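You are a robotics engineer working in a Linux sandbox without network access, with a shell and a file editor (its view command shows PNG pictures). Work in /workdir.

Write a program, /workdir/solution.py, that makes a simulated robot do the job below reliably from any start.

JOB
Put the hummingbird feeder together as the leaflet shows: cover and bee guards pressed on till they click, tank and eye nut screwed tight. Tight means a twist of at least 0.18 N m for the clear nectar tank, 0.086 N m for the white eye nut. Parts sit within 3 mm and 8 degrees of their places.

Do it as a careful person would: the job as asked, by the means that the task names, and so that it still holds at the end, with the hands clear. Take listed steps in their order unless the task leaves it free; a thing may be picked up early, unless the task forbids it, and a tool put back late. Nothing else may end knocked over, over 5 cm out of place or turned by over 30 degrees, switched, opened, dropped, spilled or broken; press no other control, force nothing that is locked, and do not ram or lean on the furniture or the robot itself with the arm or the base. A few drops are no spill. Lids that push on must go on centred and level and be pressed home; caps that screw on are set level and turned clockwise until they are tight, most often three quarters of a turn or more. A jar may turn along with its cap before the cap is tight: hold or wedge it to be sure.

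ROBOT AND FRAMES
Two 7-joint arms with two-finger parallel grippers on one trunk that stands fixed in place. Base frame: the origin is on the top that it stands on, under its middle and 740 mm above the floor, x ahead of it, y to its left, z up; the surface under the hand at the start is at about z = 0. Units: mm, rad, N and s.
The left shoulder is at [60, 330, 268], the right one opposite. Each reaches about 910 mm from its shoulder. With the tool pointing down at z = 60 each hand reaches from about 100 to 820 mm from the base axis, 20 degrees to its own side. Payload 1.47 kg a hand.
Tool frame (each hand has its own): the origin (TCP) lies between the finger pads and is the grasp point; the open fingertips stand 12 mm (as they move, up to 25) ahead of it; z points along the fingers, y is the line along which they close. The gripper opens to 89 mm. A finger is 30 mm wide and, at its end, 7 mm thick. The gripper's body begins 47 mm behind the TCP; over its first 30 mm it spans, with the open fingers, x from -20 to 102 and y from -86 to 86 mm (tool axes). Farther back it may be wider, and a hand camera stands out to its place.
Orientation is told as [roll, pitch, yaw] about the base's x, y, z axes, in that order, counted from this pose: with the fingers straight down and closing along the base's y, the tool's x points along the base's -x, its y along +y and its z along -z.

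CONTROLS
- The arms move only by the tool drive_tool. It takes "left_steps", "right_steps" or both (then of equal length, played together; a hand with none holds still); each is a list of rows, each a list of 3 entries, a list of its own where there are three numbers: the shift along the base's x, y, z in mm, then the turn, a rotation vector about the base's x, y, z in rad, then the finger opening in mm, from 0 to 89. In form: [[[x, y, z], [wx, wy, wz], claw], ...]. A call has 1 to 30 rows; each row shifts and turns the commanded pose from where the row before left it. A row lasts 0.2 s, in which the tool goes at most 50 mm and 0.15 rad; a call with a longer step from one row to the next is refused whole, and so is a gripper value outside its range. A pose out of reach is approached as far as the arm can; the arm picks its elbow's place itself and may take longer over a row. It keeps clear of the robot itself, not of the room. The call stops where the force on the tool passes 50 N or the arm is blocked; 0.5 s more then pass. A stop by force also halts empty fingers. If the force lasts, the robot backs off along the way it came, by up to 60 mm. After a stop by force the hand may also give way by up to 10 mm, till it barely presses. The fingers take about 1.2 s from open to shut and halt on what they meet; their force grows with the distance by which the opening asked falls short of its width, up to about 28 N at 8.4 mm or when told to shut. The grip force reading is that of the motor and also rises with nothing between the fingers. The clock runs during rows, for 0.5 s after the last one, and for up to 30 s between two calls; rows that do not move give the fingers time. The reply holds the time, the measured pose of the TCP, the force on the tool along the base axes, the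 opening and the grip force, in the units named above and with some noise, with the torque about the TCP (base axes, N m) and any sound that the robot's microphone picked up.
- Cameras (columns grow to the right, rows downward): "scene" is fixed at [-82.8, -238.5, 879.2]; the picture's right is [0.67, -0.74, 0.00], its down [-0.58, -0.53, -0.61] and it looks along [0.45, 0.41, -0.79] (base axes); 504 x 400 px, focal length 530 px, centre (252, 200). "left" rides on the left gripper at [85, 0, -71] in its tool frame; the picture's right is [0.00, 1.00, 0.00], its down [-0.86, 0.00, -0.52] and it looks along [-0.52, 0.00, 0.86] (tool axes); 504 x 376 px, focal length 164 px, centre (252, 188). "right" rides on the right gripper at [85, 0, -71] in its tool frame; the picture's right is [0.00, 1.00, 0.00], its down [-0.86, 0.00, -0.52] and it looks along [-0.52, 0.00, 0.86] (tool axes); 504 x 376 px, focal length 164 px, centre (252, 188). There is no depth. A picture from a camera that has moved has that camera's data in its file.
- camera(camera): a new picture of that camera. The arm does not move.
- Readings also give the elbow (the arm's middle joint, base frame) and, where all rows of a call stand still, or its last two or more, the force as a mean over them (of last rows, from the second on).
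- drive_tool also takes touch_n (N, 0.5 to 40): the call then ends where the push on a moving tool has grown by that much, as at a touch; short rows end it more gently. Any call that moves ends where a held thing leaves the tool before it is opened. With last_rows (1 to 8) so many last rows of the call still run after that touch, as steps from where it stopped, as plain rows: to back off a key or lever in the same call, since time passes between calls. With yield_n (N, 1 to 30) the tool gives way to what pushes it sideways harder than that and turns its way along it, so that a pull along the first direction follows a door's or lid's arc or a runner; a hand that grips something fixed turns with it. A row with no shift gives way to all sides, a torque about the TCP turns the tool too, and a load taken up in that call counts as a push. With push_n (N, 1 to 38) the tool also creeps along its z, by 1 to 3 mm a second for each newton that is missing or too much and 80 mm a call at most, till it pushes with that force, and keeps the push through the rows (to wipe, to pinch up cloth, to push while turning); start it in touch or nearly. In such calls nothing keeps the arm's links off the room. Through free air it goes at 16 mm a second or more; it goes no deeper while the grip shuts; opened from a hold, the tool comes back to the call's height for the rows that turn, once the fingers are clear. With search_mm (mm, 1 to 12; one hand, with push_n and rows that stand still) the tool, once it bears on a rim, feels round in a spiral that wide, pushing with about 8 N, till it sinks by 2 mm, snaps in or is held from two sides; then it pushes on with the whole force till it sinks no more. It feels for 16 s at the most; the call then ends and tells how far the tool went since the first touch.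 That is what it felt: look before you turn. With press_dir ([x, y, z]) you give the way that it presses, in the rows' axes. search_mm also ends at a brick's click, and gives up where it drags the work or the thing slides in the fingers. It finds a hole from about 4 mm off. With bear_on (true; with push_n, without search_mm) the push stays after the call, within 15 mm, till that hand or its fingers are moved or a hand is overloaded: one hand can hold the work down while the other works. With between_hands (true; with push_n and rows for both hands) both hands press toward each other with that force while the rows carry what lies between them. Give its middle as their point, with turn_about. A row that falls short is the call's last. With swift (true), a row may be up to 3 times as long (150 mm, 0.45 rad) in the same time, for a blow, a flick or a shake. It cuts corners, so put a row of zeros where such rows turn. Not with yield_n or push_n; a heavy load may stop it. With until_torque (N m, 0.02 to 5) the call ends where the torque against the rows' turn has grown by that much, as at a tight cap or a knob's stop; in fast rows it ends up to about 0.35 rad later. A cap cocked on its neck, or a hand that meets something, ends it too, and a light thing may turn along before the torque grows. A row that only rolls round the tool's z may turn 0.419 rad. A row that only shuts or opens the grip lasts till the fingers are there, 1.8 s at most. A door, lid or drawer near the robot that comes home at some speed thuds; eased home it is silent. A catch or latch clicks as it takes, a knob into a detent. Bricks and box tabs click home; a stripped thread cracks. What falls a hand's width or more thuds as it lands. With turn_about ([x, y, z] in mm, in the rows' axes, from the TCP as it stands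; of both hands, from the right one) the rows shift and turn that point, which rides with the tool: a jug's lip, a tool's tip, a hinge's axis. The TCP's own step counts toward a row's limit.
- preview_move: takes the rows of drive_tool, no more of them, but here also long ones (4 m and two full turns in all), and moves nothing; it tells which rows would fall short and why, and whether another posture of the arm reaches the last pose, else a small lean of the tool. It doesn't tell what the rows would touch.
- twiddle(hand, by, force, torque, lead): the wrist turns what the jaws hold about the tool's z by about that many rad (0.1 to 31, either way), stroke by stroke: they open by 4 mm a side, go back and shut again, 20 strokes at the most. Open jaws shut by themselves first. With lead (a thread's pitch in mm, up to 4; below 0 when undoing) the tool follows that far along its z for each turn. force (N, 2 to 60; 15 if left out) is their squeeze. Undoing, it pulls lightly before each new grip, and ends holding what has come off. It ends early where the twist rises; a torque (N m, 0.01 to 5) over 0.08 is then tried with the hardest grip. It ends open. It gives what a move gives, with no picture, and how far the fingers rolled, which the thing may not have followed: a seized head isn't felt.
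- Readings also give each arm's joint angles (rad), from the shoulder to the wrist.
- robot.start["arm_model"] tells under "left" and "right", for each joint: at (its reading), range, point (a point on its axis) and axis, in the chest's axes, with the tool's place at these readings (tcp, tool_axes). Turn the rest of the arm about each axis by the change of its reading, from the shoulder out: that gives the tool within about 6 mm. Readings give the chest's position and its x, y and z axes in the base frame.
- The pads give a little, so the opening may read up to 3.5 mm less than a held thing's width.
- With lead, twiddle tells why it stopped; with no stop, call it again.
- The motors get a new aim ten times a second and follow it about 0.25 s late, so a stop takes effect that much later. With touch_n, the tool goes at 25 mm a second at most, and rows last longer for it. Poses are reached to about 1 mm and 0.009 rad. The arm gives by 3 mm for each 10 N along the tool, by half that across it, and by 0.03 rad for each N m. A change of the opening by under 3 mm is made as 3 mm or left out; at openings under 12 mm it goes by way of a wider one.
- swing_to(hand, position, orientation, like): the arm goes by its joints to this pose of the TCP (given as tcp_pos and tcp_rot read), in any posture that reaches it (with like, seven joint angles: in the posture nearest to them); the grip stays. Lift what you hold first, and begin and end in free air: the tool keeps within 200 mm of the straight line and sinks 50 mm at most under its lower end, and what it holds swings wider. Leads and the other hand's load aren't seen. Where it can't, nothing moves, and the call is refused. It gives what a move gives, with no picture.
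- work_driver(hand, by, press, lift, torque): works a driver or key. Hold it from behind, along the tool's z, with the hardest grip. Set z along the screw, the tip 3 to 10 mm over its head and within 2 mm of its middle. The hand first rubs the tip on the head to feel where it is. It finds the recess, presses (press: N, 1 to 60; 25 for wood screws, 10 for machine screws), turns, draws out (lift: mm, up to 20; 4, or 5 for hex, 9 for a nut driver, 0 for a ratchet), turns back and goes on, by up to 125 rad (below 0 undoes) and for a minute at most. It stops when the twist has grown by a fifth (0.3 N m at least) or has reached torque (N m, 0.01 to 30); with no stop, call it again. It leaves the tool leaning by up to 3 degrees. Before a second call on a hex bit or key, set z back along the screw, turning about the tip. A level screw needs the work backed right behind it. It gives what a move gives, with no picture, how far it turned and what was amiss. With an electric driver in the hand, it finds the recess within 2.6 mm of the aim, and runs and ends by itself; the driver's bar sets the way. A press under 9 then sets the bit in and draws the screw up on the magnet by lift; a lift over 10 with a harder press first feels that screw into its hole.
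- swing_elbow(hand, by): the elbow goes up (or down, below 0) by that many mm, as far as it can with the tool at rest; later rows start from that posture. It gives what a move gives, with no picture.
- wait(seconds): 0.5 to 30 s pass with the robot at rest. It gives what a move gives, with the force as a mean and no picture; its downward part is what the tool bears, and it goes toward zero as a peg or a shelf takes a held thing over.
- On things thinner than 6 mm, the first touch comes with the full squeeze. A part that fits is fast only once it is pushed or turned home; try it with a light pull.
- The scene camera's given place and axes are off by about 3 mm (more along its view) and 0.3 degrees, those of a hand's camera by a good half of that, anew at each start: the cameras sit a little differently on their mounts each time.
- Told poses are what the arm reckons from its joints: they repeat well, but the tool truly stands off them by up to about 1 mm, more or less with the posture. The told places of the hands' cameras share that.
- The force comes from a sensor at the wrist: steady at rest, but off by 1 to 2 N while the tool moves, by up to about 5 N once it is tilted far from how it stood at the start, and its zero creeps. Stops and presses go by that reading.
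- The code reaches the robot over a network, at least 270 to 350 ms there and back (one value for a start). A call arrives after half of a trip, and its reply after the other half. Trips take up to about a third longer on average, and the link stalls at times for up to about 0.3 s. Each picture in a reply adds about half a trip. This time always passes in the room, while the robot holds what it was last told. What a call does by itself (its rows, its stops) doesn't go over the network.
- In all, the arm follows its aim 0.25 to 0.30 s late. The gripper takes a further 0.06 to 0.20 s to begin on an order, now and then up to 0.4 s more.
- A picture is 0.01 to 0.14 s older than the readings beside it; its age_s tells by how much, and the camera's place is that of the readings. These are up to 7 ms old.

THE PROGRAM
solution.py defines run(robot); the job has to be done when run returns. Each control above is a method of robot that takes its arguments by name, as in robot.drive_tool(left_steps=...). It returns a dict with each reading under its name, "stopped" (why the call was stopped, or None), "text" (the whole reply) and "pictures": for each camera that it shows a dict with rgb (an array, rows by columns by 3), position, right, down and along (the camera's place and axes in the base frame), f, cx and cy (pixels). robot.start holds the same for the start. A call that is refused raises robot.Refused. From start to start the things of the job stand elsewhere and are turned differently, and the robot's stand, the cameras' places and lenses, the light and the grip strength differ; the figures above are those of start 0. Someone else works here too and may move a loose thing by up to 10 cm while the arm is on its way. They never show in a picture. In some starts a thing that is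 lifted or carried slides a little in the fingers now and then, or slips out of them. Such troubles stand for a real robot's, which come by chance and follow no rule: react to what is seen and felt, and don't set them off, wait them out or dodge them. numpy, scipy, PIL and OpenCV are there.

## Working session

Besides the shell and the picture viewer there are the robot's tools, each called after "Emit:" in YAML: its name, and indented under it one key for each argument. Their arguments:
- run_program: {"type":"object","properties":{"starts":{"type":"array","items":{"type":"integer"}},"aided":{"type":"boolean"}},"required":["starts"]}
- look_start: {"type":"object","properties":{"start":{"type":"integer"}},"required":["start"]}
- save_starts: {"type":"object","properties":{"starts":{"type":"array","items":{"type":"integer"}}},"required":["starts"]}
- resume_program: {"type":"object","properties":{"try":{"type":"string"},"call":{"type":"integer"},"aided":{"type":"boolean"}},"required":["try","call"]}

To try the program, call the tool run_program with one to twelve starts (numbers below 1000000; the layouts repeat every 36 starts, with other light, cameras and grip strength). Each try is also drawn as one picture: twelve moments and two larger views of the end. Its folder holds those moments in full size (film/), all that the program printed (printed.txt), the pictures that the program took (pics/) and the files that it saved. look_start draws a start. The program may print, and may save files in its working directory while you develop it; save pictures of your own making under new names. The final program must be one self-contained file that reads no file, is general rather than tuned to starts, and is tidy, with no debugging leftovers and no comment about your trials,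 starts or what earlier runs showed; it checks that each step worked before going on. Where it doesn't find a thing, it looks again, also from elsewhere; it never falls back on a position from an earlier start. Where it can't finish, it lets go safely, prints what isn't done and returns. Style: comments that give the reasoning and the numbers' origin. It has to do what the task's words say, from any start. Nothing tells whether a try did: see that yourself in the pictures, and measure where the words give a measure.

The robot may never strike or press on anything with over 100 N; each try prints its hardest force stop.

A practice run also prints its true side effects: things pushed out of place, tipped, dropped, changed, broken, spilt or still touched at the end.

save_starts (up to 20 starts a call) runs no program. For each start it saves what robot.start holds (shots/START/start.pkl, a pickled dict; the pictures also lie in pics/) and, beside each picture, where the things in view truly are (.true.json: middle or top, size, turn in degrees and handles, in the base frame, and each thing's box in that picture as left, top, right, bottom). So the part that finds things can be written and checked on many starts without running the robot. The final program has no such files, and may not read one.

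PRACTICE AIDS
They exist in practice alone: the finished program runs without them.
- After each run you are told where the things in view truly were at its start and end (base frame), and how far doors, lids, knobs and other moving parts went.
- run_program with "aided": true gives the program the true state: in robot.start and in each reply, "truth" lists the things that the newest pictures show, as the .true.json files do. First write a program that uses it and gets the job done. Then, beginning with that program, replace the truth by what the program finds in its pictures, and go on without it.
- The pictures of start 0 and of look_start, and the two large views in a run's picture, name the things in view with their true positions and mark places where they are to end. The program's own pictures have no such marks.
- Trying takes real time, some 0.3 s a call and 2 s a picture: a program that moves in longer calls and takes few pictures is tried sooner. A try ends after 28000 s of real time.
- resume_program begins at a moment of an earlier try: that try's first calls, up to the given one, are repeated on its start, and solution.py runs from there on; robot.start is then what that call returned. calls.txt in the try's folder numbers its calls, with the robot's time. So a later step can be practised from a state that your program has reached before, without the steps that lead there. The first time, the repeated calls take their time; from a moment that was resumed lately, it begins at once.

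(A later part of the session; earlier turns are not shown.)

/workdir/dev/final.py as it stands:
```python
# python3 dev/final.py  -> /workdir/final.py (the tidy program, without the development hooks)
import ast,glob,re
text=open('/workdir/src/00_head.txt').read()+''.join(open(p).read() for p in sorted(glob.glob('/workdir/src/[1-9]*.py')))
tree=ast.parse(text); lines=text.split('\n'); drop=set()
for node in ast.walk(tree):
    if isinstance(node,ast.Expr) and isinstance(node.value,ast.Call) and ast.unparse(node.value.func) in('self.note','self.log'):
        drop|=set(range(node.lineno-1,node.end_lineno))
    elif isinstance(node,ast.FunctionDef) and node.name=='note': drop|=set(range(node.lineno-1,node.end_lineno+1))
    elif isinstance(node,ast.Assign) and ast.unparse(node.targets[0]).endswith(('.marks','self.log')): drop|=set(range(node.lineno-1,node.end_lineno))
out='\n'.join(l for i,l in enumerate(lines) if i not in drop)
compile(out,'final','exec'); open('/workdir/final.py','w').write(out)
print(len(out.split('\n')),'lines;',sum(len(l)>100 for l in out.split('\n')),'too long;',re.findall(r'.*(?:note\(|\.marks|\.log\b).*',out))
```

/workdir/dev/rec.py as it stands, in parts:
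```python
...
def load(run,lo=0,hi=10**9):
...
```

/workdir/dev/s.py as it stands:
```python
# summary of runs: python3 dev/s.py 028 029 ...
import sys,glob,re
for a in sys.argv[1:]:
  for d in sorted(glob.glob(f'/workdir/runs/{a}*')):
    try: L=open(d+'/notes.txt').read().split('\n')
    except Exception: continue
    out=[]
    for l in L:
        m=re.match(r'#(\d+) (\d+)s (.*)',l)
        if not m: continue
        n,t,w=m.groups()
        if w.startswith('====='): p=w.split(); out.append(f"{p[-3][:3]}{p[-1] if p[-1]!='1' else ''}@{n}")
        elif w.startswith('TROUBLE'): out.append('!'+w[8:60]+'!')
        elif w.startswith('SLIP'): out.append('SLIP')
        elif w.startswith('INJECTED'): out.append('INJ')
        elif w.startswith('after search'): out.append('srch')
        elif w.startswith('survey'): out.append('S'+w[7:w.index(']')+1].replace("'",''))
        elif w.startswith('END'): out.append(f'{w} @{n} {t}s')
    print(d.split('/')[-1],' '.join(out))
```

Emit:
run_program:
  starts: [36,37,40,49,50,51]

```text
start 36: the program ran to its end; ended at 1538 s after 886 calls; force stops 0; side effects: none; picture: runs/043_start36/film.png
truly, at the start (base frame, mm): feeder basin middle [456.0, 264.0, 12.0], turned -98.0 degrees; green perch middle [55.0, 174.0, 8.0], turned -32.0 degrees; white feeder flower middle [473.0, 60.0, 6.0], turned 11.0 degrees; green perch middle [206.0, 243.0, 8.0], turned 144.0 degrees; white feeder flower middle [557.0, -33.0, 6.0], turned 31.0 degrees; green perch middle [362.0, 53.0, 8.0], turned -136.0 degrees; white feeder flower middle [427.0, -98.0, 6.0], turned 12.0 degrees; green perch middle [352.0, 195.0, 8.0], turned 27.0 degrees; white feeder flower middle [362.0, -103.0, 6.0], turned -8.0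 degrees; red rain hat middle [375.0, 494.0, 15.0], turned -174.0 degrees; green ant moat middle [497.0, 514.0, 11.0], turned 164.0 degrees; feeder cover middle [178.0, 534.0, 16.0], turned 60.0 degrees; yellow bee guard middle [503.0, -26.0, 8.0], turned -118.0 degrees; yellow bee guard middle [423.0, -26.0, 8.0], turned 19.0 degrees; yellow bee guard middle [319.0, -52.0, 8.0], turned 162.0 degrees; yellow bee guard middle [457.0, -160.0, 8.0], turned 108.0 degrees
truly, at the end (base frame, mm): feeder basin middle [461.0, 261.0, 12.0], turned -179.0 degrees; green perch middle [443.0, 173.0, 29.0], turned -101.0 degrees; white feeder flower middle [453.0, 216.0, 34.0], turned -30.0 degrees; green perch middle [479.0, 350.0, 29.0], turned 79.0 degrees; green perch middle [372.0, 279.0, 29.0], turned 169.0 degrees; white feeder flower middle [417.0, 271.0, 34.0], turned 25.0 degrees; green perch middle [549.0, 243.0, 29.0], turned -11.0 degrees; red rain hat middle [460.0, 262.0, 151.0], turned 100.0 degrees; green ant moat middle [460.0, 262.0, 177.0], turned 79.0 degrees; feeder cover middle [461.0, 261.0, 32.0], turned -101.0 degrees; yellow bee guard middle [452.0, 216.0, 47.0], turned -158.0 degrees; yellow bee guard middle [416.0, 270.0, 47.0], turned 133.0 degrees; white eye nut middle [461.0, 261.0, 209.0], turned 151.0 degrees; drying block middle [362.0, 643.0, 11.0], turned -97.0 degrees; honey biscuit box middle [315.0, -875.0, 20.0], turned 0.0 degrees; guava sweet box middle [180.0, -875.0, 17.0], turned 0.0 degrees
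END []

start 37: the program ran to its end; ended at 1550 s after 862 calls; force stops 0; side effects: none; picture: runs/043_start37/film.png
truly, at the start (base frame, mm): feeder basin middle [425.0, -39.0, 12.0], turned 80.0 degrees; green perch middle [432.0, -220.0, 8.0], turned 65.0 degrees; white feeder flower middle [338.0, -255.0, 6.0], turned -161.0 degrees; green perch middle [158.0, -67.0, 8.0], turned -73.0 degrees; white feeder flower middle [507.0, -226.0, 6.0], turned -95.0 degrees; green perch middle [401.0, -329.0, 8.0], turned 97.0 degrees; white feeder flower middle [347.0, -439.0, 6.0], turned 104.0 degrees; green perch middle [492.0, -301.0, 8.0], turned 33.0 degrees; white feeder flower middle [507.0, -443.0, 6.0], turned -23.0 degrees; red rain hat middle [515.0, 182.0, 15.0], turned 154.0 degrees; green ant moat middle [565.0, 312.0, 11.0], turned -40.0 degrees; feeder cover middle [163.0, 144.0, 16.0], turned 111.0 degrees; yellow bee guard middle [548.0, -334.0, 8.0], turned -168.0 degrees; yellow bee guard middle [215.0, -32.0, 8.0], turned -149.0 degrees; yellow bee guard middle [313.0, -118.0, 8.0], turned -125.0 degrees; clear nectar tank middle [309.0, 376.0, 27.0], turned -173.0 degrees
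truly, at the end (base frame, mm): feeder basin middle [432.0, -47.0, 12.0], turned 15.0 degrees; green perch middle [470.0, -129.0, 29.0], turned -65.0 degrees; white feeder flower middle [389.0, -67.0, 34.0], turned -155.0 degrees; green perch middle [350.0, -86.0, 29.0], turned -155.0 degrees; white feeder flower middle [450.0, -89.0, 34.0], turned 153.0 degrees; green perch middle [393.0, 34.0, 29.0], turned 115.0 degrees; white feeder flower middle [413.0, -5.0, 34.0], turned 42.0 degrees; green perch middle [513.0, -9.0, 29.0], turned 25.0 degrees; white feeder flower middle [474.0, -27.0, 34.0], turned 24.0 degrees; red rain hat middle [432.0, -47.0, 151.0], turned 104.0 degrees; green ant moat middle [432.0, -47.0, 177.0], turned -105.0 degrees; feeder cover middle [432.0, -47.0, 32.0], turned 25.0 degrees; yellow bee guard middle [473.0, -28.0, 47.0], turned -114.0 degrees; yellow bee guard middle [390.0, -67.0, 47.0], turned 173.0 degrees; yellow bee guard middle [412.0, -6.0, 47.0], turned 105.0 degrees; yellow bee guard middle [451.0, -89.0, 47.0], turned 145.0 degrees
END []

start 40: the program ran to its end; ended at 1829 s after 1049 calls; force stops 0; side effects: none; picture: runs/043_start40/film.png
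truly, at the start (base frame, mm): feeder basin middle [259.0, 166.0, 12.0], turned 105.0 degrees; white feeder flower middle [160.0, -19.0, 6.0], turned 1.0 degrees; green perch middle [464.0, 47.0, 8.0], turned 151.0 degrees; white feeder flower middle [581.0, -287.0, 6.0], turned -107.0 degrees; green perch middle [371.0, -324.0, 8.0], turned -81.0 degrees; white feeder flower middle [444.0, -93.0, 6.0], turned 171.0 degrees; green perch middle [390.0, -34.0, 8.0], turned -155.0 degrees; white feeder flower middle [521.0, -93.0, 6.0], turned 59.0 degrees; red rain hat middle [418.0, 296.0, 15.0], turned 0.0 degrees; green ant moat middle [651.0, 358.0, 11.0], turned -54.0 degrees; feeder cover middle [209.0, 486.0, 16.0], turned 110.0 degrees; yellow bee guard middle [360.0, -143.0, 8.0], turned -5.0 degrees; yellow bee guard middle [175.0, 66.0, 8.0], turned 177.0 degrees; yellow bee guard middle [333.0, -45.0, 8.0], turned -122.0 degrees; yellow bee guard middle [138.0, -136.0, 8.0], turned -172.0 degrees; clear nectar tank middle [587.0, 560.0, 27.0], turned 76.0 degrees
truly, at the end (base frame, mm): feeder basin middle [262.0, 172.0, 12.0], turned 65.0 degrees; green perch middle [193.0, 229.0, 29.0], turned 141.0 degrees; white feeder flower middle [233.0, 136.0, 34.0], turned -58.0 degrees; green perch middle [320.0, 241.0, 29.0], turned 51.0 degrees; white feeder flower middle [225.0, 200.0, 34.0], turned -148.0 degrees; green perch middle [332.0, 114.0, 29.0], turned -39.0 degrees; white feeder flower middle [290.0, 206.0, 34.0], turned -166.0 degrees; green perch middle [204.0, 102.0, 29.0], turned -129.0 degrees; white feeder flower middle [297.0, 142.0, 34.0], turned -110.0 degrees; red rain hat middle [262.0, 171.0, 151.0], turned -25.0 degrees; green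 ant moat middle [262.0, 171.0, 177.0], turned -176.0 degrees; feeder cover middle [262.0, 172.0, 32.0], turned -39.0 degrees; yellow bee guard middle [298.0, 142.0, 47.0], turned -8.0 degrees; yellow bee guard middle [291.0, 207.0, 47.0], turned 136.0 degrees; yellow bee guard middle [233.0, 136.0, 47.0], turned -120.0 degrees; yellow bee guard middle [226.0, 201.0, 47.0], turned 106.0 degrees
END []

start 49: the program ran to its end; ended at 1629 s after 922 calls; force stops 0; side effects: none; picture: runs/043_start49/film.png
truly, at the start (base frame, mm): feeder basin middle [358.0, -29.0, 12.0], turned -71.0 degrees; green perch middle [380.0, -400.0, 8.0], turned 62.0 degrees; white feeder flower middle [161.0, -194.0, 6.0], turned 129.0 degrees; green perch middle [382.0, -277.0, 8.0], turned 92.0 degrees; white feeder flower middle [509.0, -183.0, 6.0], turned -29.0 degrees; green perch middle [407.0, -199.0, 8.0], turned 21.0 degrees; white feeder flower middle [487.0, -59.0, 6.0], turned 15.0 degrees; green perch middle [133.0, -479.0, 8.0], turned -173.0 degrees; white feeder flower middle [448.0, -279.0, 6.0], turned 115.0 degrees; red rain hat middle [448.0, 147.0, 15.0], turned -157.0 degrees; green ant moat middle [245.0, 348.0, 11.0], turned 173.0 degrees; feeder cover middle [151.0, 91.0, 16.0], turned -3.0 degrees; yellow bee guard middle [475.0, -5.0, 8.0], turned -129.0 degrees; yellow bee guard middle [324.0, -196.0, 8.0], turned -86.0 degrees; yellow bee guard middle [609.0, -393.0, 8.0], turned -115.0 degrees; yellow bee guard middle [456.0, -481.0, 8.0], turned 149.0 degrees
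truly, at the end (base frame, mm): green perch middle [377.0, -119.0, 29.0], turned -84.0 degrees; white feeder flower middle [362.0, 15.0, 34.0], turned -48.0 degrees; green perch middle [357.0, 60.0, 29.0], turned 96.0 degrees; white feeder flower middle [321.0, -35.0, 34.0], turned -105.0 degrees; green perch middle [456.0, -19.0, 29.0], turned 6.0 degrees; white feeder flower middle [414.0, -24.0, 34.0], turned 9.0 degrees; green perch middle [277.0, -39.0, 29.0], turned -174.0 degrees; white feeder flower middle [372.0, -74.0, 34.0], turned 60.0 degrees; red rain hat middle [366.0, -29.0, 151.0], turned 149.0 degrees; green ant moat middle [366.0, -30.0, 177.0], turned 106.0 degrees; feeder cover middle [366.0, -29.0, 32.0], turned -84.0 degrees; yellow bee guard middle [412.0, -24.0, 47.0], turned -154.0 degrees; yellow bee guard middle [321.0, -34.0, 47.0], turned -104.0 degrees; yellow bee guard middle [372.0, -75.0, 47.0], turned 26.0 degrees; clear nectar tank middle [366.0, -29.0, 114.0], turned -127.0 degrees; white eye nut middle [366.0, -29.0, 209.0], turned 74.0 degrees
END []

start 50: the program ran to its end; ended at 1773 s after 1049 calls; force stops 0; side effects: none; picture: runs/043_start50/film.png
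truly, at the start (base frame, mm): feeder basin middle [444.0, -225.0, 12.0], turned 56.0 degrees; green perch middle [568.0, -345.0, 8.0], turned -61.0 degrees; white feeder flower middle [707.0, -288.0, 6.0], turned 125.0 degrees; green perch middle [777.0, -456.0, 8.0], turned 16.0 degrees; white feeder flower middle [591.0, -213.0, 6.0], turned 127.0 degrees; green perch middle [639.0, -391.0, 8.0], turned 31.0 degrees; white feeder flower middle [660.0, -472.0, 6.0], turned -89.0 degrees; green perch middle [322.0, -376.0, 8.0], turned -151.0 degrees; white feeder flower middle [405.0, -514.0, 6.0], turned 41.0 degrees; red rain hat middle [360.0, 13.0, 15.0], turned -122.0 degrees; green ant moat middle [120.0, 136.0, 11.0], turned 38.0 degrees; feeder cover middle [138.0, -103.0, 16.0], turned 111.0 degrees; yellow bee guard middle [828.0, -416.0, 8.0], turned 99.0 degrees; yellow bee guard middle [535.0, -389.0, 8.0], turned -151.0 degrees; yellow bee guard middle [530.0, -102.0, 8.0], turned 172.0 degrees; yellow bee guard middle [481.0, -612.0, 8.0], turned 6.0 degrees
truly, at the end (base frame, mm): feeder basin middle [445.0, -223.0, 12.0], turned 24.0 degrees; green perch middle [534.0, -235.0, 29.0], turned -7.0 degrees; white feeder flower middle [490.0, -229.0, 34.0], turned 136.0 degrees; green perch middle [456.0, -134.0, 29.0], turned 83.0 degrees; white feeder flower middle [399.0, -216.0, 34.0], turned 100.0 degrees; green perch middle [433.0, -313.0, 29.0], turned -97.0 degrees; white feeder flower middle [450.0, -179.0, 34.0], turned -133.0 degrees; green perch middle [355.0, -212.0, 29.0], turned 173.0 degrees; white feeder flower middle [440.0, -269.0, 34.0], turned -26.0 degrees; red rain hat middle [444.0, -223.0, 151.0], turned -164.0 degrees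; green ant moat middle [444.0, -223.0, 177.0], turned -37.0 degrees; feeder cover middle [445.0, -223.0, 32.0], turned -7.0 degrees; yellow bee guard middle [451.0, -178.0, 47.0], turned -61.0 degrees; yellow bee guard middle [490.0, -229.0, 47.0], turned -178.0 degrees; yellow bee guard middle [399.0, -218.0, 47.0], turned 152.0 degrees; yellow bee guard middle [439.0, -269.0, 47.0], turned -36.0 degrees
END []

start 51: the program ran to its end; ended at 1625 s after 925 calls; force stops 0; side effects: none; picture: runs/043_start51/film.png
truly, at the start (base frame, mm): feeder basin middle [388.0, 42.0, 12.0], turned -99.0 degrees; green perch middle [375.0, -271.0, 8.0], turned 111.0 degrees; white feeder flower middle [273.0, 151.0, 6.0], turned -127.0 degrees; green perch middle [403.0, -97.0, 8.0], turned -78.0 degrees; white feeder flower middle [510.0, -120.0, 6.0], turned 5.0 degrees; green perch middle [519.0, 6.0, 8.0], turned 52.0 degrees; white feeder flower middle [219.0, 77.0, 6.0], turned 159.0 degrees; green perch middle [551.0, -216.0, 8.0], turned 2.0 degrees; white feeder flower middle [329.0, -97.0, 6.0], turned 142.0 degrees; red rain hat middle [469.0, 205.0, 15.0], turned 177.0 degrees; green ant moat middle [135.0, 406.0, 11.0], turned 58.0 degrees; feeder cover middle [295.0, 313.0, 16.0], turned -94.0 degrees; yellow bee guard middle [161.0, -99.0, 8.0], turned 70.0 degrees; yellow bee guard middle [565.0, -168.0, 8.0], turned -49.0 degrees; yellow bee guard middle [438.0, -242.0, 8.0], turned 23.0 degrees; yellow bee guard middle [464.0, -199.0, 8.0], turned -90.0 degrees
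truly, at the end (base frame, mm): green perch middle [307.0, 27.0, 29.0], turned -173.0 degrees; green perch middle [408.0, -51.0, 29.0], turned -83.0 degrees; green perch middle [386.0, 128.0, 29.0], turned 97.0 degrees; white feeder flower middle [401.0, -6.0, 34.0], turned 136.0 degrees; green perch middle [486.0, 50.0, 29.0], turned 7.0 degrees; red rain hat middle [397.0, 39.0, 151.0], turned 154.0 degrees; green ant moat middle [396.0, 39.0, 177.0], turned -52.0 degrees; feeder cover middle [397.0, 38.0, 32.0], turned -83.0 degrees; white eye nut middle [397.0, 38.0, 209.0], turned -102.0 degrees
END []
```

```bash
cd /workdir && ls && python3 dev/s.py 043 | head -120
```

```text
__pycache__
dev
final.py
mk.sh
mont.py
pics
runs
shots
solution.py
src
src_c5
start0
v
043_start36 S[] cov@43 per@100 per@128 per@162 per2@194 !the perch has slipped out! per3@221 per4@256 per@290 flo@320 flo@347 flo@373 flo@400 gua@430 gua@473 gua@520 gua@557 tan@600 hat@664 moa@694 nut@728 nut2@757 END [] @886 1672s
043_start37 S[] cov@45 per@95 per@127 per@175 per@209 flo@245 flo@278 flo@308 flo@334 gua@364 gua@394 gua@434 gua@463 tan@501 tan2@530 hat@594 moa@627 nut@659 nut2@692 nut3@728 END [] @862 1833s
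043_start40 S[] cov@44 cov2@75 per@129 per@183 per@210 per@238 flo@275 flo@308 flo@345 flo@379 gua@408 gua@453 gua@493 !the grip on the bee guard failed! gua2@505 !the bee guard has slipped out! gua3@528 gua4@554 gua@605 tan@646 tan2@679 hat@747 moa@780 moa2@811 nut@846 !the eye nut has slipped out! nut2@875 nut3@898 END [] @1049 2183s
043_start49 S[] cov@47 per@104 per@136 per@166 per@197 flo@233 flo@264 flo@290 flo@338 gua@372 gua@403 gua@448 gua@498 tan@539 tan2@598 hat@660 !the grip on the rain hat failed! hat2@675 moa@713 nut@743 nut2@778 END [] @922 2009s
043_start50 S[] cov@37 per@89 per@126 per@163 per@193 flo@228 flo@263 flo@295 !the grip on the flower failed! flo2@307 flo@348 gua@377 gua@413 gua@456 gua@485 !the bee guard has slipped out! gua2@511 gua3@538 S[] gua4@604 tan@636 tan2@666 SLIP tan3@696 SLIP tan4@731 hat@793 moa@828 nut@863 nut2@898 nut3@927 END [] @1049 1978s
043_start51 S[] cov@46 per@97 per@146 per@174 per@208 flo@238 flo@264 flo@293 flo@328 gua@354 gua@383 gua@432 gua@465 tan@508 tan2@579 hat@647 moa@679 moa2@727 nut@757 nut2@800 END [] @925 1870s
```

```bash
cd /workdir && python3 dev/final.py && cp final.py solution.py && wc -l solution.py && sed -n 1,140p solution.py
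```

```text
3003 lines; 0 too long; ['            r, g, b = cv2.split(np.log(rgb / table))', '            return r - g, g - b, b * max(1.0, 0.55 / math.log(261 / table[2]))']
3002 solution.py
"""Puts the hummingbird feeder together in the leaflet's order: cover, perches, flowers, bee
guards, tank, rain hat, ant moat, eye nut.

The hand cameras chart the table, and models of the parts are fitted to the pictures. Each part
is measured again from close by just before it is taken, and again in the hand. One that lies the
wrong way, or out of reach of the hand at the feeder, is first set down better. Holes are found by
touch, clicks by ear, and the twist of the screwed parts is read from the wrist's sensor. After
each part a look checks its seat; what has slipped, fallen or been moved is looked for anew.

The parts' and the robot's sizes were measured in pictures. Costs only rank the choices: about
1 for an easy grasp, 3.5 for taking a part once more.
"""

import copy
import itertools
import math
import re

import cv2
import numpy as np
from scipy.spatial import ConvexHull, cKDTree
from scipy.spatial.transform import Rotation

# ======================================================================================
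# Geometry. A pose is a 4 x 4 matrix; lengths are in mm and angles in rad.
# ======================================================================================

PI = math.pi
DEG = PI / 180
EX, EY, EZ = np.eye(3)
DOWN = np.diag([-1.0, 1.0, -1.0])       # the tool's axes at roll = pitch = yaw = 0


def norm(v):
    return float(np.linalg.norm(v))


def unit(v):
    v = np.asarray(v, float)
    return v / max(norm(v), 1e-12)


def rot(w):
    """The matrix of the rotation vector w (Rodrigues' formula)."""
    x, y, z = (float(c) for c in w)
    a = math.sqrt(x * x + y * y + z * z)
    if a < 1e-12:
        return np.eye(3)
    k = np.array([[0, -z, y], [z, 0, -x], [-y, x, 0]]) / a
    return np.eye(3) + math.sin(a) * k + (1 - math.cos(a)) * k @ k


def rotvec(R):
    return Rotation.from_matrix(R[:3, :3]).as_rotvec()


def pose(p=(0, 0, 0), R=None):
    T = np.eye(4)
    T[:3, 3] = p
    if R is not None:
        T[:3, :3] = R
    return T


def spin(axis, angle):
    return pose(R=rot(np.asarray(axis, float) * angle))


def inv(T):
    return pose(-T[:3, :3].T @ T[:3, 3], T[:3, :3].T)


def apply(T, points):
    return np.asarray(points, float) @ T[:3, :3].T + T[:3, 3]


def shifted(T, by):
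    return pose(T[:3, 3] + by, T[:3, :3])


def turned(T, w, about):
    """T turned by the rotation vector w about a point."""
    R = rot(w)
    return pose(about + R @ (T[:3, 3] - about), R @ T[:3, :3])


def angle_between(a, b):
    return math.acos(max(-1.0, min(1.0, float(np.dot(unit(a), unit(b))))))


def align(a, b):
    """The shortest rotation vector that takes direction a to direction b."""
    axis = np.cross(a, b)
    if norm(axis) < 1e-9:
        axis = np.cross(a, EY if abs(unit(a)[1]) < 0.9 else EX)
    return unit(axis) * angle_between(a, b)


def wrap(a):
    return (a + PI) % (2 * PI) - PI


def heading(v):
    return math.atan2(v[1], v[0])


def level(a):
    """The level unit vector with heading a."""
    return np.array([math.cos(a), math.sin(a), 0.0])


def upright(X, z):
    """Pose X set level at height z."""
    return pose((X[0, 3], X[1, 3], z), rot(EZ * heading(X[:3, 0])))


def down(yaw):
    return rot(EZ * yaw) @ DOWN


# Every solid is a closed loft: an array (rings, corners, 3), each ring joined to the next.

def lathe(profile, corners):
    """The solid swept about z by a counter-clockwise outline of (radius, z) points."""
    a = np.arange(corners) * 2 * PI / corners
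    grow = 1 + (PI / corners) ** 2 / 3      # makes the polygon's mean radius the true one
    return np.array([np.c_[max(r, 0.01) * grow * np.cos(a), max(r, 0.01) * grow * np.sin(a),
                           np.full(corners, z)] for r, z in profile])


def prism(outline, z0, z1):
    """The solid over a convex counter-clockwise outline of (x, y) points."""
    outline = np.asarray(outline, float)
    core = outline.mean(0) + 1e-3 * (outline - outline.mean(0))
    return np.array([np.c_[ring, np.full(len(ring), z)]
                     for ring, z in ((core, z0), (outline, z0), (outline, z1), (core, z1))])


def rectangle(x0, x1, y0, y1):
    return np.array([(x1, y0), (x1, y1), (x0, y1), (x0, y0)], float)
```

```bash
cd /workdir; ls runs | tail -20
```

```text
039_start8
040_start38
040_start44
040_start45
040_start48
040_start53
040_start70
041_start53
042_start39
042_start41
042_start42
042_start43
042_start46
042_start47
043_start36
043_start37
043_start40
043_start49
043_start50
043_start51
```

Emit:
run_program:
  starts: [52,54,55,56,57,58]

```text
start 52: the program ran to its end; ended at 1578 s after 874 calls; force stops 0; side effects: none; picture: runs/044_start52/film.png
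truly, at the start (base frame, mm): feeder basin middle [395.0, -219.0, 12.0], turned 26.0 degrees; green perch middle [156.0, -678.0, 8.0], turned 145.0 degrees; white feeder flower middle [277.0, -322.0, 6.0], turned 173.0 degrees; green perch middle [545.0, -562.0, 8.0], turned -75.0 degrees; white feeder flower middle [172.0, -236.0, 6.0], turned -121.0 degrees; green perch middle [383.0, -335.0, 8.0], turned 56.0 degrees; white feeder flower middle [438.0, -614.0, 6.0], turned 17.0 degrees; green perch middle [337.0, -559.0, 8.0], turned -37.0 degrees; white feeder flower middle [512.0, -402.0, 6.0], turned -149.0 degrees; red rain hat middle [571.0, 15.0, 15.0], turned 96.0 degrees; green ant moat middle [257.0, 172.0, 11.0], turned -133.0 degrees; feeder cover middle [274.0, 5.0, 16.0], turned -174.0 degrees; yellow bee guard middle [231.0, -215.0, 8.0], turned 54.0 degrees; yellow bee guard middle [449.0, -361.0, 8.0], turned 77.0 degrees; yellow bee guard middle [508.0, -283.0, 8.0], turned -5.0 degrees; yellow bee guard middle [415.0, -557.0, 8.0], turned -141.0 degrees
truly, at the end (base frame, mm): feeder basin middle [400.0, -224.0, 12.0], turned -56.0 degrees; white feeder flower middle [431.0, -256.0, 34.0], turned 98.0 degrees; green perch middle [466.0, -162.0, 29.0], turned 43.0 degrees; white feeder flower middle [366.0, -254.0, 34.0], turned 82.0 degrees; green perch middle [461.0, -290.0, 29.0], turned -47.0 degrees; white feeder flower middle [434.0, -193.0, 34.0], turned -29.0 degrees; green perch middle [334.0, -284.0, 29.0], turned -137.0 degrees; white feeder flower middle [368.0, -190.0, 34.0], turned -157.0 degrees; red rain hat middle [400.0, -223.0, 151.0], turned 35.0 degrees; green ant moat middle [399.0, -224.0, 177.0], turned 128.0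 degrees; feeder cover middle [400.0, -224.0, 32.0], turned 43.0 degrees; yellow bee guard middle [434.0, -192.0, 47.0], turned -83.0 degrees; yellow bee guard middle [369.0, -190.0, 47.0], turned 34.0 degrees; yellow bee guard middle [431.0, -257.0, 47.0], turned -81.0 degrees; yellow bee guard middle [366.0, -255.0, 47.0], turned 131.0 degrees; clear nectar tank middle [400.0, -224.0, 114.0], turned 75.0 degrees
The feeder is put together.

start 54: the program ran to its end; ended at 1731 s after 991 calls; force stops 0; side effects: none; picture: runs/044_start54/film.png
truly, at the start (base frame, mm): feeder basin middle [374.0, 131.0, 12.0], turned 3.0 degrees; green perch middle [243.0, 102.0, 8.0], turned 160.0 degrees; white feeder flower middle [518.0, 184.0, 6.0], turned 125.0 degrees; green perch middle [513.0, 68.0, 8.0], turned -132.0 degrees; white feeder flower middle [459.0, 12.0, 6.0], turned -171.0 degrees; green perch middle [153.0, -82.0, 20.0], turned 10.0 degrees; white feeder flower middle [534.0, -122.0, 6.0], turned 66.0 degrees; green perch middle [466.0, -57.0, 8.0], turned 29.0 degrees; white feeder flower middle [127.0, -105.0, 6.0], turned 122.0 degrees; red rain hat middle [477.0, 385.0, 15.0], turned -94.0 degrees; green ant moat middle [468.0, 639.0, 11.0], turned 146.0 degrees; feeder cover middle [265.0, 333.0, 16.0], turned -159.0 degrees; yellow bee guard middle [526.0, 241.0, 8.0], turned -109.0 degrees; yellow bee guard middle [415.0, -219.0, 8.0], turned 168.0 degrees; yellow bee guard middle [375.0, -167.0, 8.0], turned -169.0 degrees; yellow bee guard middle [299.0, 2.0, 8.0], turned -180.0 degrees
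truly, at the end (base frame, mm): feeder basin middle [380.0, 124.0, 12.0], turned -26.0 degrees; green perch middle [437.0, 194.0, 29.0], turned 51.0 degrees; white feeder flower middle [417.0, 94.0, 34.0], turned -39.0 degrees; green perch middle [324.0, 54.0, 29.0], turned -129.0 degrees; white feeder flower middle [351.0, 89.0, 34.0], turned 159.0 degrees; green perch middle [310.0, 180.0, 29.0], turned 141.0 degrees; white feeder flower middle [408.0, 161.0, 34.0], turned 123.0 degrees; green perch middle [450.0, 67.0, 29.0], turned -39.0 degrees; white feeder flower middle [345.0, 154.0, 34.0], turned 69.0 degrees; red rain hat middle [380.0, 124.0, 151.0], turned -148.0 degrees; green ant moat middle [380.0, 124.0, 177.0], turned 60.0 degrees; feeder cover middle [380.0, 124.0, 32.0], turned -129.0 degrees; yellow bee guard middle [344.0, 153.0, 47.0], turned -104.0 degrees; yellow bee guard middle [351.0, 88.0, 47.0], turned 136.0 degrees; yellow bee guard middle [416.0, 95.0, 47.0], turned 175.0 degrees; clear nectar tank middle [380.0, 124.0, 114.0], turned 81.0 degrees
Trouble: the left hand can't get at the perch.
Trouble: there is no way to take the flower.
Trouble: there is no way to take the flower.
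The feeder is put together.

start 55: the program ran to its end; ended at 1733 s after 931 calls; force stops 0; side effects: none; picture: runs/044_start55/film.png
truly, at the start (base frame, mm): feeder basin middle [275.0, 128.0, 12.0], turned 171.0 degrees; green perch middle [421.0, 172.0, 8.0], turned -143.0 degrees; white feeder flower middle [199.0, 271.0, 6.0], turned 111.0 degrees; green perch middle [179.0, -30.0, 8.0], turned -90.0 degrees; white feeder flower middle [93.0, -185.0, 6.0], turned -169.0 degrees; green perch middle [452.0, -312.0, 8.0], turned 38.0 degrees; white feeder flower middle [522.0, -229.0, 6.0], turned 62.0 degrees; green perch middle [332.0, 2.0, 8.0], turned 67.0 degrees; white feeder flower middle [431.0, -112.0, 6.0], turned 141.0 degrees; red rain hat middle [467.0, 349.0, 15.0], turned 0.0 degrees; green ant moat middle [243.0, 339.0, 11.0], turned 157.0 degrees; feeder cover middle [83.0, 550.0, 16.0], turned 28.0 degrees; yellow bee guard middle [136.0, 120.0, 8.0], turned -99.0 degrees; yellow bee guard middle [369.0, 359.0, 8.0], turned 0.0 degrees; yellow bee guard middle [379.0, -95.0, 8.0], turned -140.0 degrees; yellow bee guard middle [386.0, -228.0, 8.0], turned 68.0 degrees
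truly, at the end (base frame, mm): green perch middle [296.0, 234.0, 29.0], turned 82.0 degrees; white feeder flower middle [291.0, 190.0, 34.0], turned 10.0 degrees; green perch middle [194.0, 157.0, 29.0], turned 172.0 degrees; white feeder flower middle [238.0, 152.0, 34.0], turned 100.0 degrees; green perch middle [271.0, 55.0, 29.0], turned -98.0 degrees; red rain hat middle [283.0, 145.0, 151.0], turned -53.0 degrees; green ant moat middle [283.0, 144.0, 177.0], turned -53.0 degrees; feeder cover middle [283.0, 144.0, 32.0], turned -8.0 degrees; yellow bee guard middle [238.0, 151.0, 47.0], turned 27.0 degrees; white eye nut middle [283.0, 144.0, 209.0], turned -31.0 degrees; drying block middle [440.0, 525.0, 11.0], turned -90.0 degrees
The feeder is put together.

start 56: the program ran to its end; ended at 1532 s after 878 calls; force stops 0; side effects: none; picture: runs/044_start56/film.png
truly, at the start (base frame, mm): feeder basin middle [252.0, 176.0, 12.0], turned 91.0 degrees; green perch middle [69.0, 180.0, 8.0], turned 128.0 degrees; white feeder flower middle [309.0, -2.0, 6.0], turned -60.0 degrees; green perch middle [369.0, -306.0, 8.0], turned -168.0 degrees; white feeder flower middle [445.0, -143.0, 6.0], turned 163.0 degrees; green perch middle [349.0, -75.0, 8.0], turned -150.0 degrees; white feeder flower middle [192.0, 71.0, 6.0], turned 167.0 degrees; green perch middle [411.0, 3.0, 8.0], turned -50.0 degrees; white feeder flower middle [100.0, -100.0, 6.0], turned 90.0 degrees; red rain hat middle [580.0, 403.0, 15.0], turned -94.0 degrees; green ant moat middle [344.0, 609.0, 11.0], turned -140.0 degrees; feeder cover middle [353.0, 378.0, 16.0], turned -83.0 degrees; yellow bee guard middle [397.0, 76.0, 8.0], turned -88.0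 degrees; yellow bee guard middle [486.0, 69.0, 8.0], turned 56.0 degrees; yellow bee guard middle [358.0, -169.0, 8.0], turned 45.0 degrees; yellow bee guard middle [367.0, 113.0, 8.0], turned -78.0 degrees
truly, at the end (base frame, mm): feeder basin middle [260.0, 180.0, 12.0], turned 56.0 degrees; green perch middle [181.0, 224.0, 29.0], turned 151.0 degrees; green perch middle [216.0, 101.0, 29.0], turned -119.0 degrees; white feeder flower middle [237.0, 140.0, 34.0], turned 168.0 degrees; green perch middle [339.0, 136.0, 29.0], turned -29.0 degrees; red rain hat middle [260.0, 180.0, 151.0], turned -123.0 degrees; green ant moat middle [260.0, 180.0, 177.0], turned 149.0 degrees; feeder cover middle [260.0, 180.0, 32.0], turned -29.0 degrees; white eye nut middle [260.0, 180.0, 209.0], turned 130.0 degrees; drying block middle [440.0, 525.0, 11.0], turned -90.0 degrees
The feeder is put together.

start 57: the program ran to its end; ended at 1560 s after 907 calls; force stops 0; side effects: none; picture: runs/044_start57/film.png
truly, at the start (base frame, mm): feeder basin middle [343.0, 140.0, 12.0], turned -71.0 degrees; green perch middle [140.0, -148.0, 8.0], turned -9.0 degrees; white feeder flower middle [434.0, -245.0, 6.0], turned -27.0 degrees; green perch middle [151.0, -16.0, 8.0], turned -46.0 degrees; white feeder flower middle [191.0, -339.0, 6.0], turned -88.0 degrees; green perch middle [480.0, 78.0, 8.0], turned -32.0 degrees; white feeder flower middle [573.0, -280.0, 6.0], turned -154.0 degrees; green perch middle [407.0, -3.0, 8.0], turned 145.0 degrees; white feeder flower middle [370.0, -126.0, 6.0], turned -50.0 degrees; red rain hat middle [521.0, 365.0, 15.0], turned -93.0 degrees; green ant moat middle [577.0, 485.0, 11.0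], turned 42.0 degrees; feeder cover middle [164.0, 508.0, 16.0], turned -106.0 degrees; yellow bee guard middle [169.0, -79.0, 8.0], turned 167.0 degrees; yellow bee guard middle [216.0, 202.0, 8.0], turned 25.0 degrees; yellow bee guard middle [496.0, -57.0, 8.0], turned -83.0 degrees; yellow bee guard middle [320.0, -201.0, 8.0], turned 112.0 degrees
truly, at the end (base frame, mm): green perch middle [292.0, 212.0, 29.0], turned 128.0 degrees; white feeder flower middle [311.0, 111.0, 34.0], turned -70.0 degrees; green perch middle [402.0, 69.0, 29.0], turned -52.0 degrees; green perch middle [276.0, 85.0, 29.0], turned -142.0 degrees; white feeder flower middle [374.0, 105.0, 34.0], turned 163.0 degrees; green perch middle [418.0, 196.0, 29.0], turned 38.0 degrees; white feeder flower middle [319.0, 176.0, 34.0], turned -88.0 degrees; red rain hat middle [347.0, 141.0, 151.0], turned -145.0 degrees; green ant moat middle [347.0, 141.0, 177.0], turned -50.0 degrees; feeder cover middle [347.0, 141.0, 32.0], turned 128.0 degrees; yellow bee guard middle [311.0, 112.0, 47.0], turned -115.0 degrees; yellow bee guard middle [319.0, 177.0, 47.0], turned 57.0 degrees; clear nectar tank middle [347.0, 141.0, 114.0], turned 79.0 degrees; white eye nut middle [347.0, 141.0, 209.0], turned -69.0 degrees; drying block middle [440.0, 525.0, 11.0], turned -90.0 degrees
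The feeder is put together.

start 58: the program ran to its end; ended at 1895 s after 1089 calls; force stops 0; side effects: none; picture: runs/044_start58/film.png
truly, at the start (base frame, mm): feeder basin middle [230.0, 10.0, 12.0], turned -142.0 degrees; green perch middle [22.0, -147.0, 8.0], turned -27.0 degrees; white feeder flower middle [136.0, -241.0, 6.0], turned 23.0 degrees; green perch middle [322.0, -290.0, 8.0], turned 91.0 degrees; white feeder flower middle [366.0, -22.0, 6.0], turned -116.0 degrees; white feeder flower middle [434.0, -45.0, 6.0], turned 118.0 degrees; green perch middle [507.0, -398.0, 8.0], turned -92.0 degrees; white feeder flower middle [350.0, -238.0, 6.0], turned 19.0 degrees; red rain hat middle [449.0, 231.0, 15.0], turned -59.0 degrees; green ant moat middle [411.0, 511.0, 11.0], turned 12.0 degrees; feeder cover middle [255.0, 201.0, 16.0], turned -90.0 degrees; yellow bee guard middle [359.0, -364.0, 8.0], turned -57.0 degrees; yellow bee guard middle [321.0, -417.0, 8.0], turned 103.0 degrees; yellow bee guard middle [171.0, -496.0, 8.0], turned -79.0 degrees; yellow bee guard middle [423.0, -304.0, 8.0], turned 71.0 degrees; clear nectar tank middle [192.0, 499.0, 27.0], turned 114.0 degrees
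truly, at the end (base frame, mm): feeder basin middle [238.0, 16.0, 12.0], turned 142.0 degrees; green perch middle [160.0, -28.0, 29.0], turned -150.0 degrees; green perch middle [317.0, 61.0, 29.0], turned 30.0 degrees; white feeder flower middle [198.0, -6.0, 34.0], turned 138.0 degrees; green perch middle [283.0, -62.0, 29.0], turned -60.0 degrees; green perch middle [194.0, 95.0, 29.0], turned 120.0 degrees; white feeder flower middle [262.0, -24.0, 34.0], turned 12.0 degrees; red rain hat middle [238.0, 16.0, 151.0], turned -149.0 degrees; green ant moat middle [238.0, 16.0, 177.0], turned -131.0 degrees; feeder cover middle [238.0, 16.0, 32.0], turned -150.0 degrees; yellow bee guard middle [261.0, -24.0, 47.0], turned -104.0 degrees; yellow bee guard middle [198.0, -7.0, 47.0], turned 139.0 degrees; clear nectar tank middle [238.0, 16.0, 114.0], turned 154.0 degrees; white eye nut middle [238.0, 16.0, 209.0], turned 93.0 degrees
Trouble: the perch has slipped out.
The feeder is put together.
```

View /workdir/runs/044_start52/film.png

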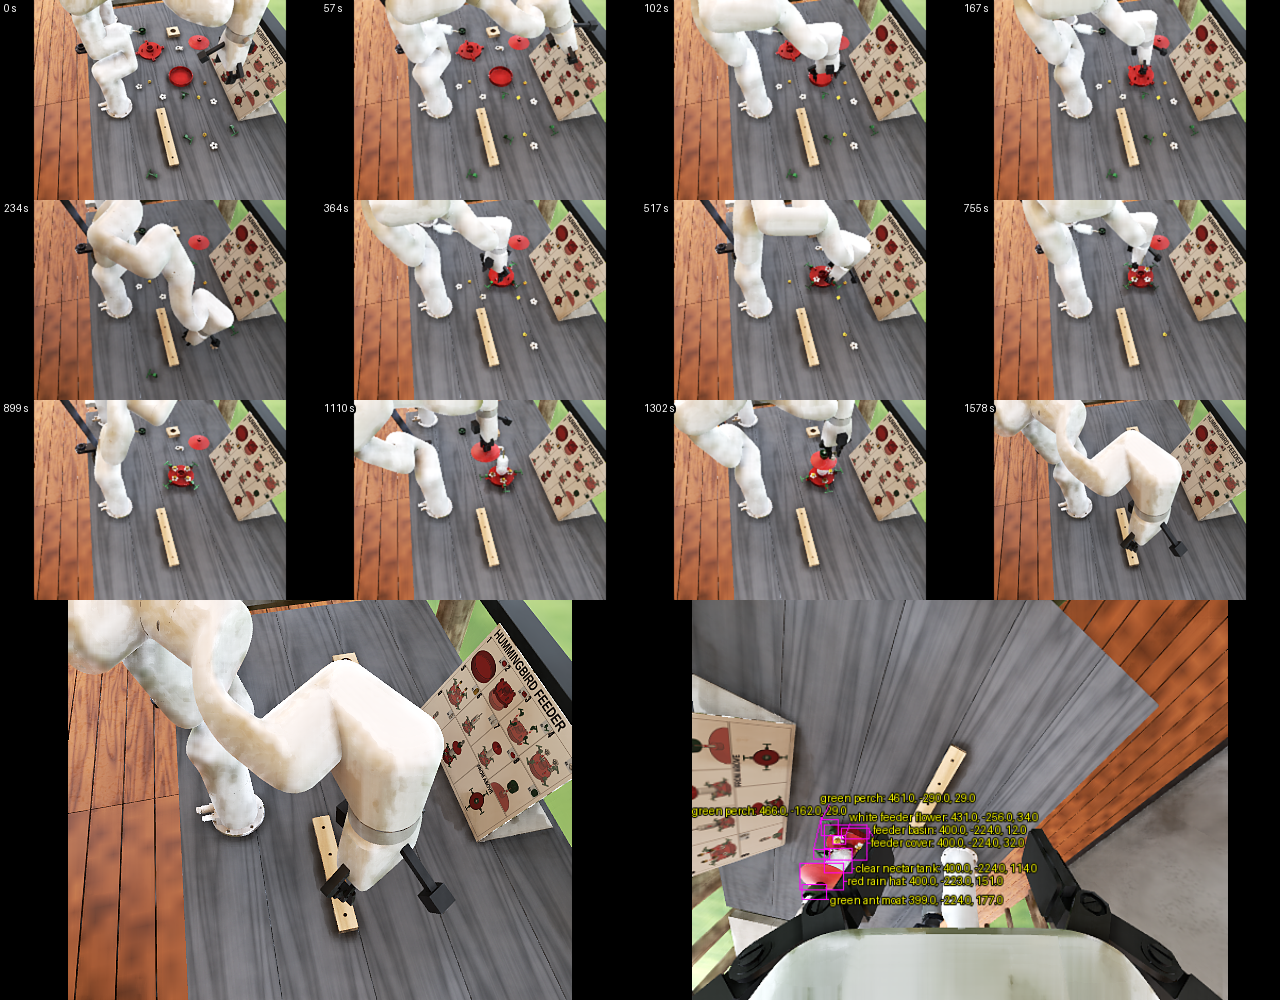

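```bash
cd /workdir && for s in 52 54 55 56 57 58; do echo == $s; cat runs/044_start$s/printed.txt; ls runs/044_start$s; ls runs/044_start$s/pics | tail -6; done
```

```text
== 52
The feeder is put together.
calls.txt
film
film.png
pics
printed.txt
solution.py
801_right.json
801_right.png
932_right.json
932_right.png
934_right.json
934_right.png
== 54
Trouble: the left hand can't get at the perch.
Trouble: there is no way to take the flower.
Trouble: there is no way to take the flower.
The feeder is put together.
calls.txt
film
film.png
pics
printed.txt
solution.py
936_left.json
936_left.png
950_left.json
950_left.png
952_left.json
952_left.png
== 55
The feeder is put together.
calls.txt
film
film.png
pics
printed.txt
solution.py
876_right.json
876_right.png
988_right.json
988_right.png
990_right.json
990_right.png
== 56
The feeder is put together.
calls.txt
film
film.png
pics
printed.txt
solution.py
844_right.json
844_right.png
936_right.json
936_right.png
938_right.json
938_right.png
== 57
The feeder is put together.
calls.txt
film
film.png
pics
printed.txt
solution.py
860_right.json
860_right.png
964_right.json
964_right.png
966_right.json
966_right.png
== 58
Trouble: the perch has slipped out.
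The feeder is put together.
calls.txt
film
film.png
pics
printed.txt
solution.py
979_left.json
979_left.png
993_right.json
993_right.png
997_right.json
997_right.png
```

```bash
cd /workdir && cat > dev/ends.py <<'EOF'
"""ends.py RUN start:x,y ... -> v/a.png : the last pictures of each try, cropped round the feeder, with the nut's seat marked."""
import sys, glob, json, os, numpy as np, cv2
run = sys.argv[1]
rows = []
for arg in sys.argv[2:]:
    s, xy = arg.split(':'); x, y = map(float, xy.split(','))
    fs = sorted(glob.glob(f'runs/{run}_start{s}/pics/*.png'), key=lambda f: int(os.path.basename(f).split('_')[0]))[-3:]
    row = []
    for f in fs:
        d = json.load(open(f[:-4] + '.json'))
        img = cv2.imread(f)
        P, r, dn, al = (np.array(d[k], float) for k in ('position', 'right', 'down', 'along'))
        def pr(p):
            q = np.array(p, float) - P
            return np.array([d['cx'] + d['f'] * q @ r / (q @ al), d['cy'] + d['f'] * q @ dn / (q @ al)]), q @ al
        c, z = pr((x, y, 140))
        h = 130 * d['f'] / z
        k = 200 / h
        M = np.array([[k, 0, 200 - k * c[0]], [0, k, 200 - k * c[1]]])
        o = cv2.warpAffine(img, M, (400, 400), flags=cv2.INTER_CUBIC)
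        u = M @ np.r_[pr((x, y, 209))[0], 1]
        cv2.drawMarker(o, tuple(int(v) for v in u), (255, 0, 255), cv2.MARKER_CROSS, 8, 1)
        cv2.putText(o, f'{s} {os.path.basename(f)}', (4, 14), 0, 0.5, (0, 255, 255), 1)
        row.append(cv2.resize(o, (300, 300), interpolation=cv2.INTER_AREA))
    rows.append(np.vstack(row))
cv2.imwrite('v/a.png', np.hstack(rows))
EOF
cat runs/044_start52/pics/934_right.json; python3 dev/ends.py 044 52:400,-224 54:380,124 55:283,144 56:260,180 57:347,141 58:238,16; tail -5 runs/044_start52/calls.txt
```

```text
{"position": [485.8, -228.0, 355.8], "right": [-0.0271, -0.9995, -0.0102], "down": [-0.8528, 0.0178, 0.5219], "along": [-0.5216, 0.0229, -0.8529], "f": 164.2, "cx": 252.0, "cy": 188.0, "age_s": 0.031}870 1570.7 s camera
871 1572.3 s drive_tool
872 1572.6 s camera
873 1573.4 s preview_move
874 1578.0 s drive_tool
```

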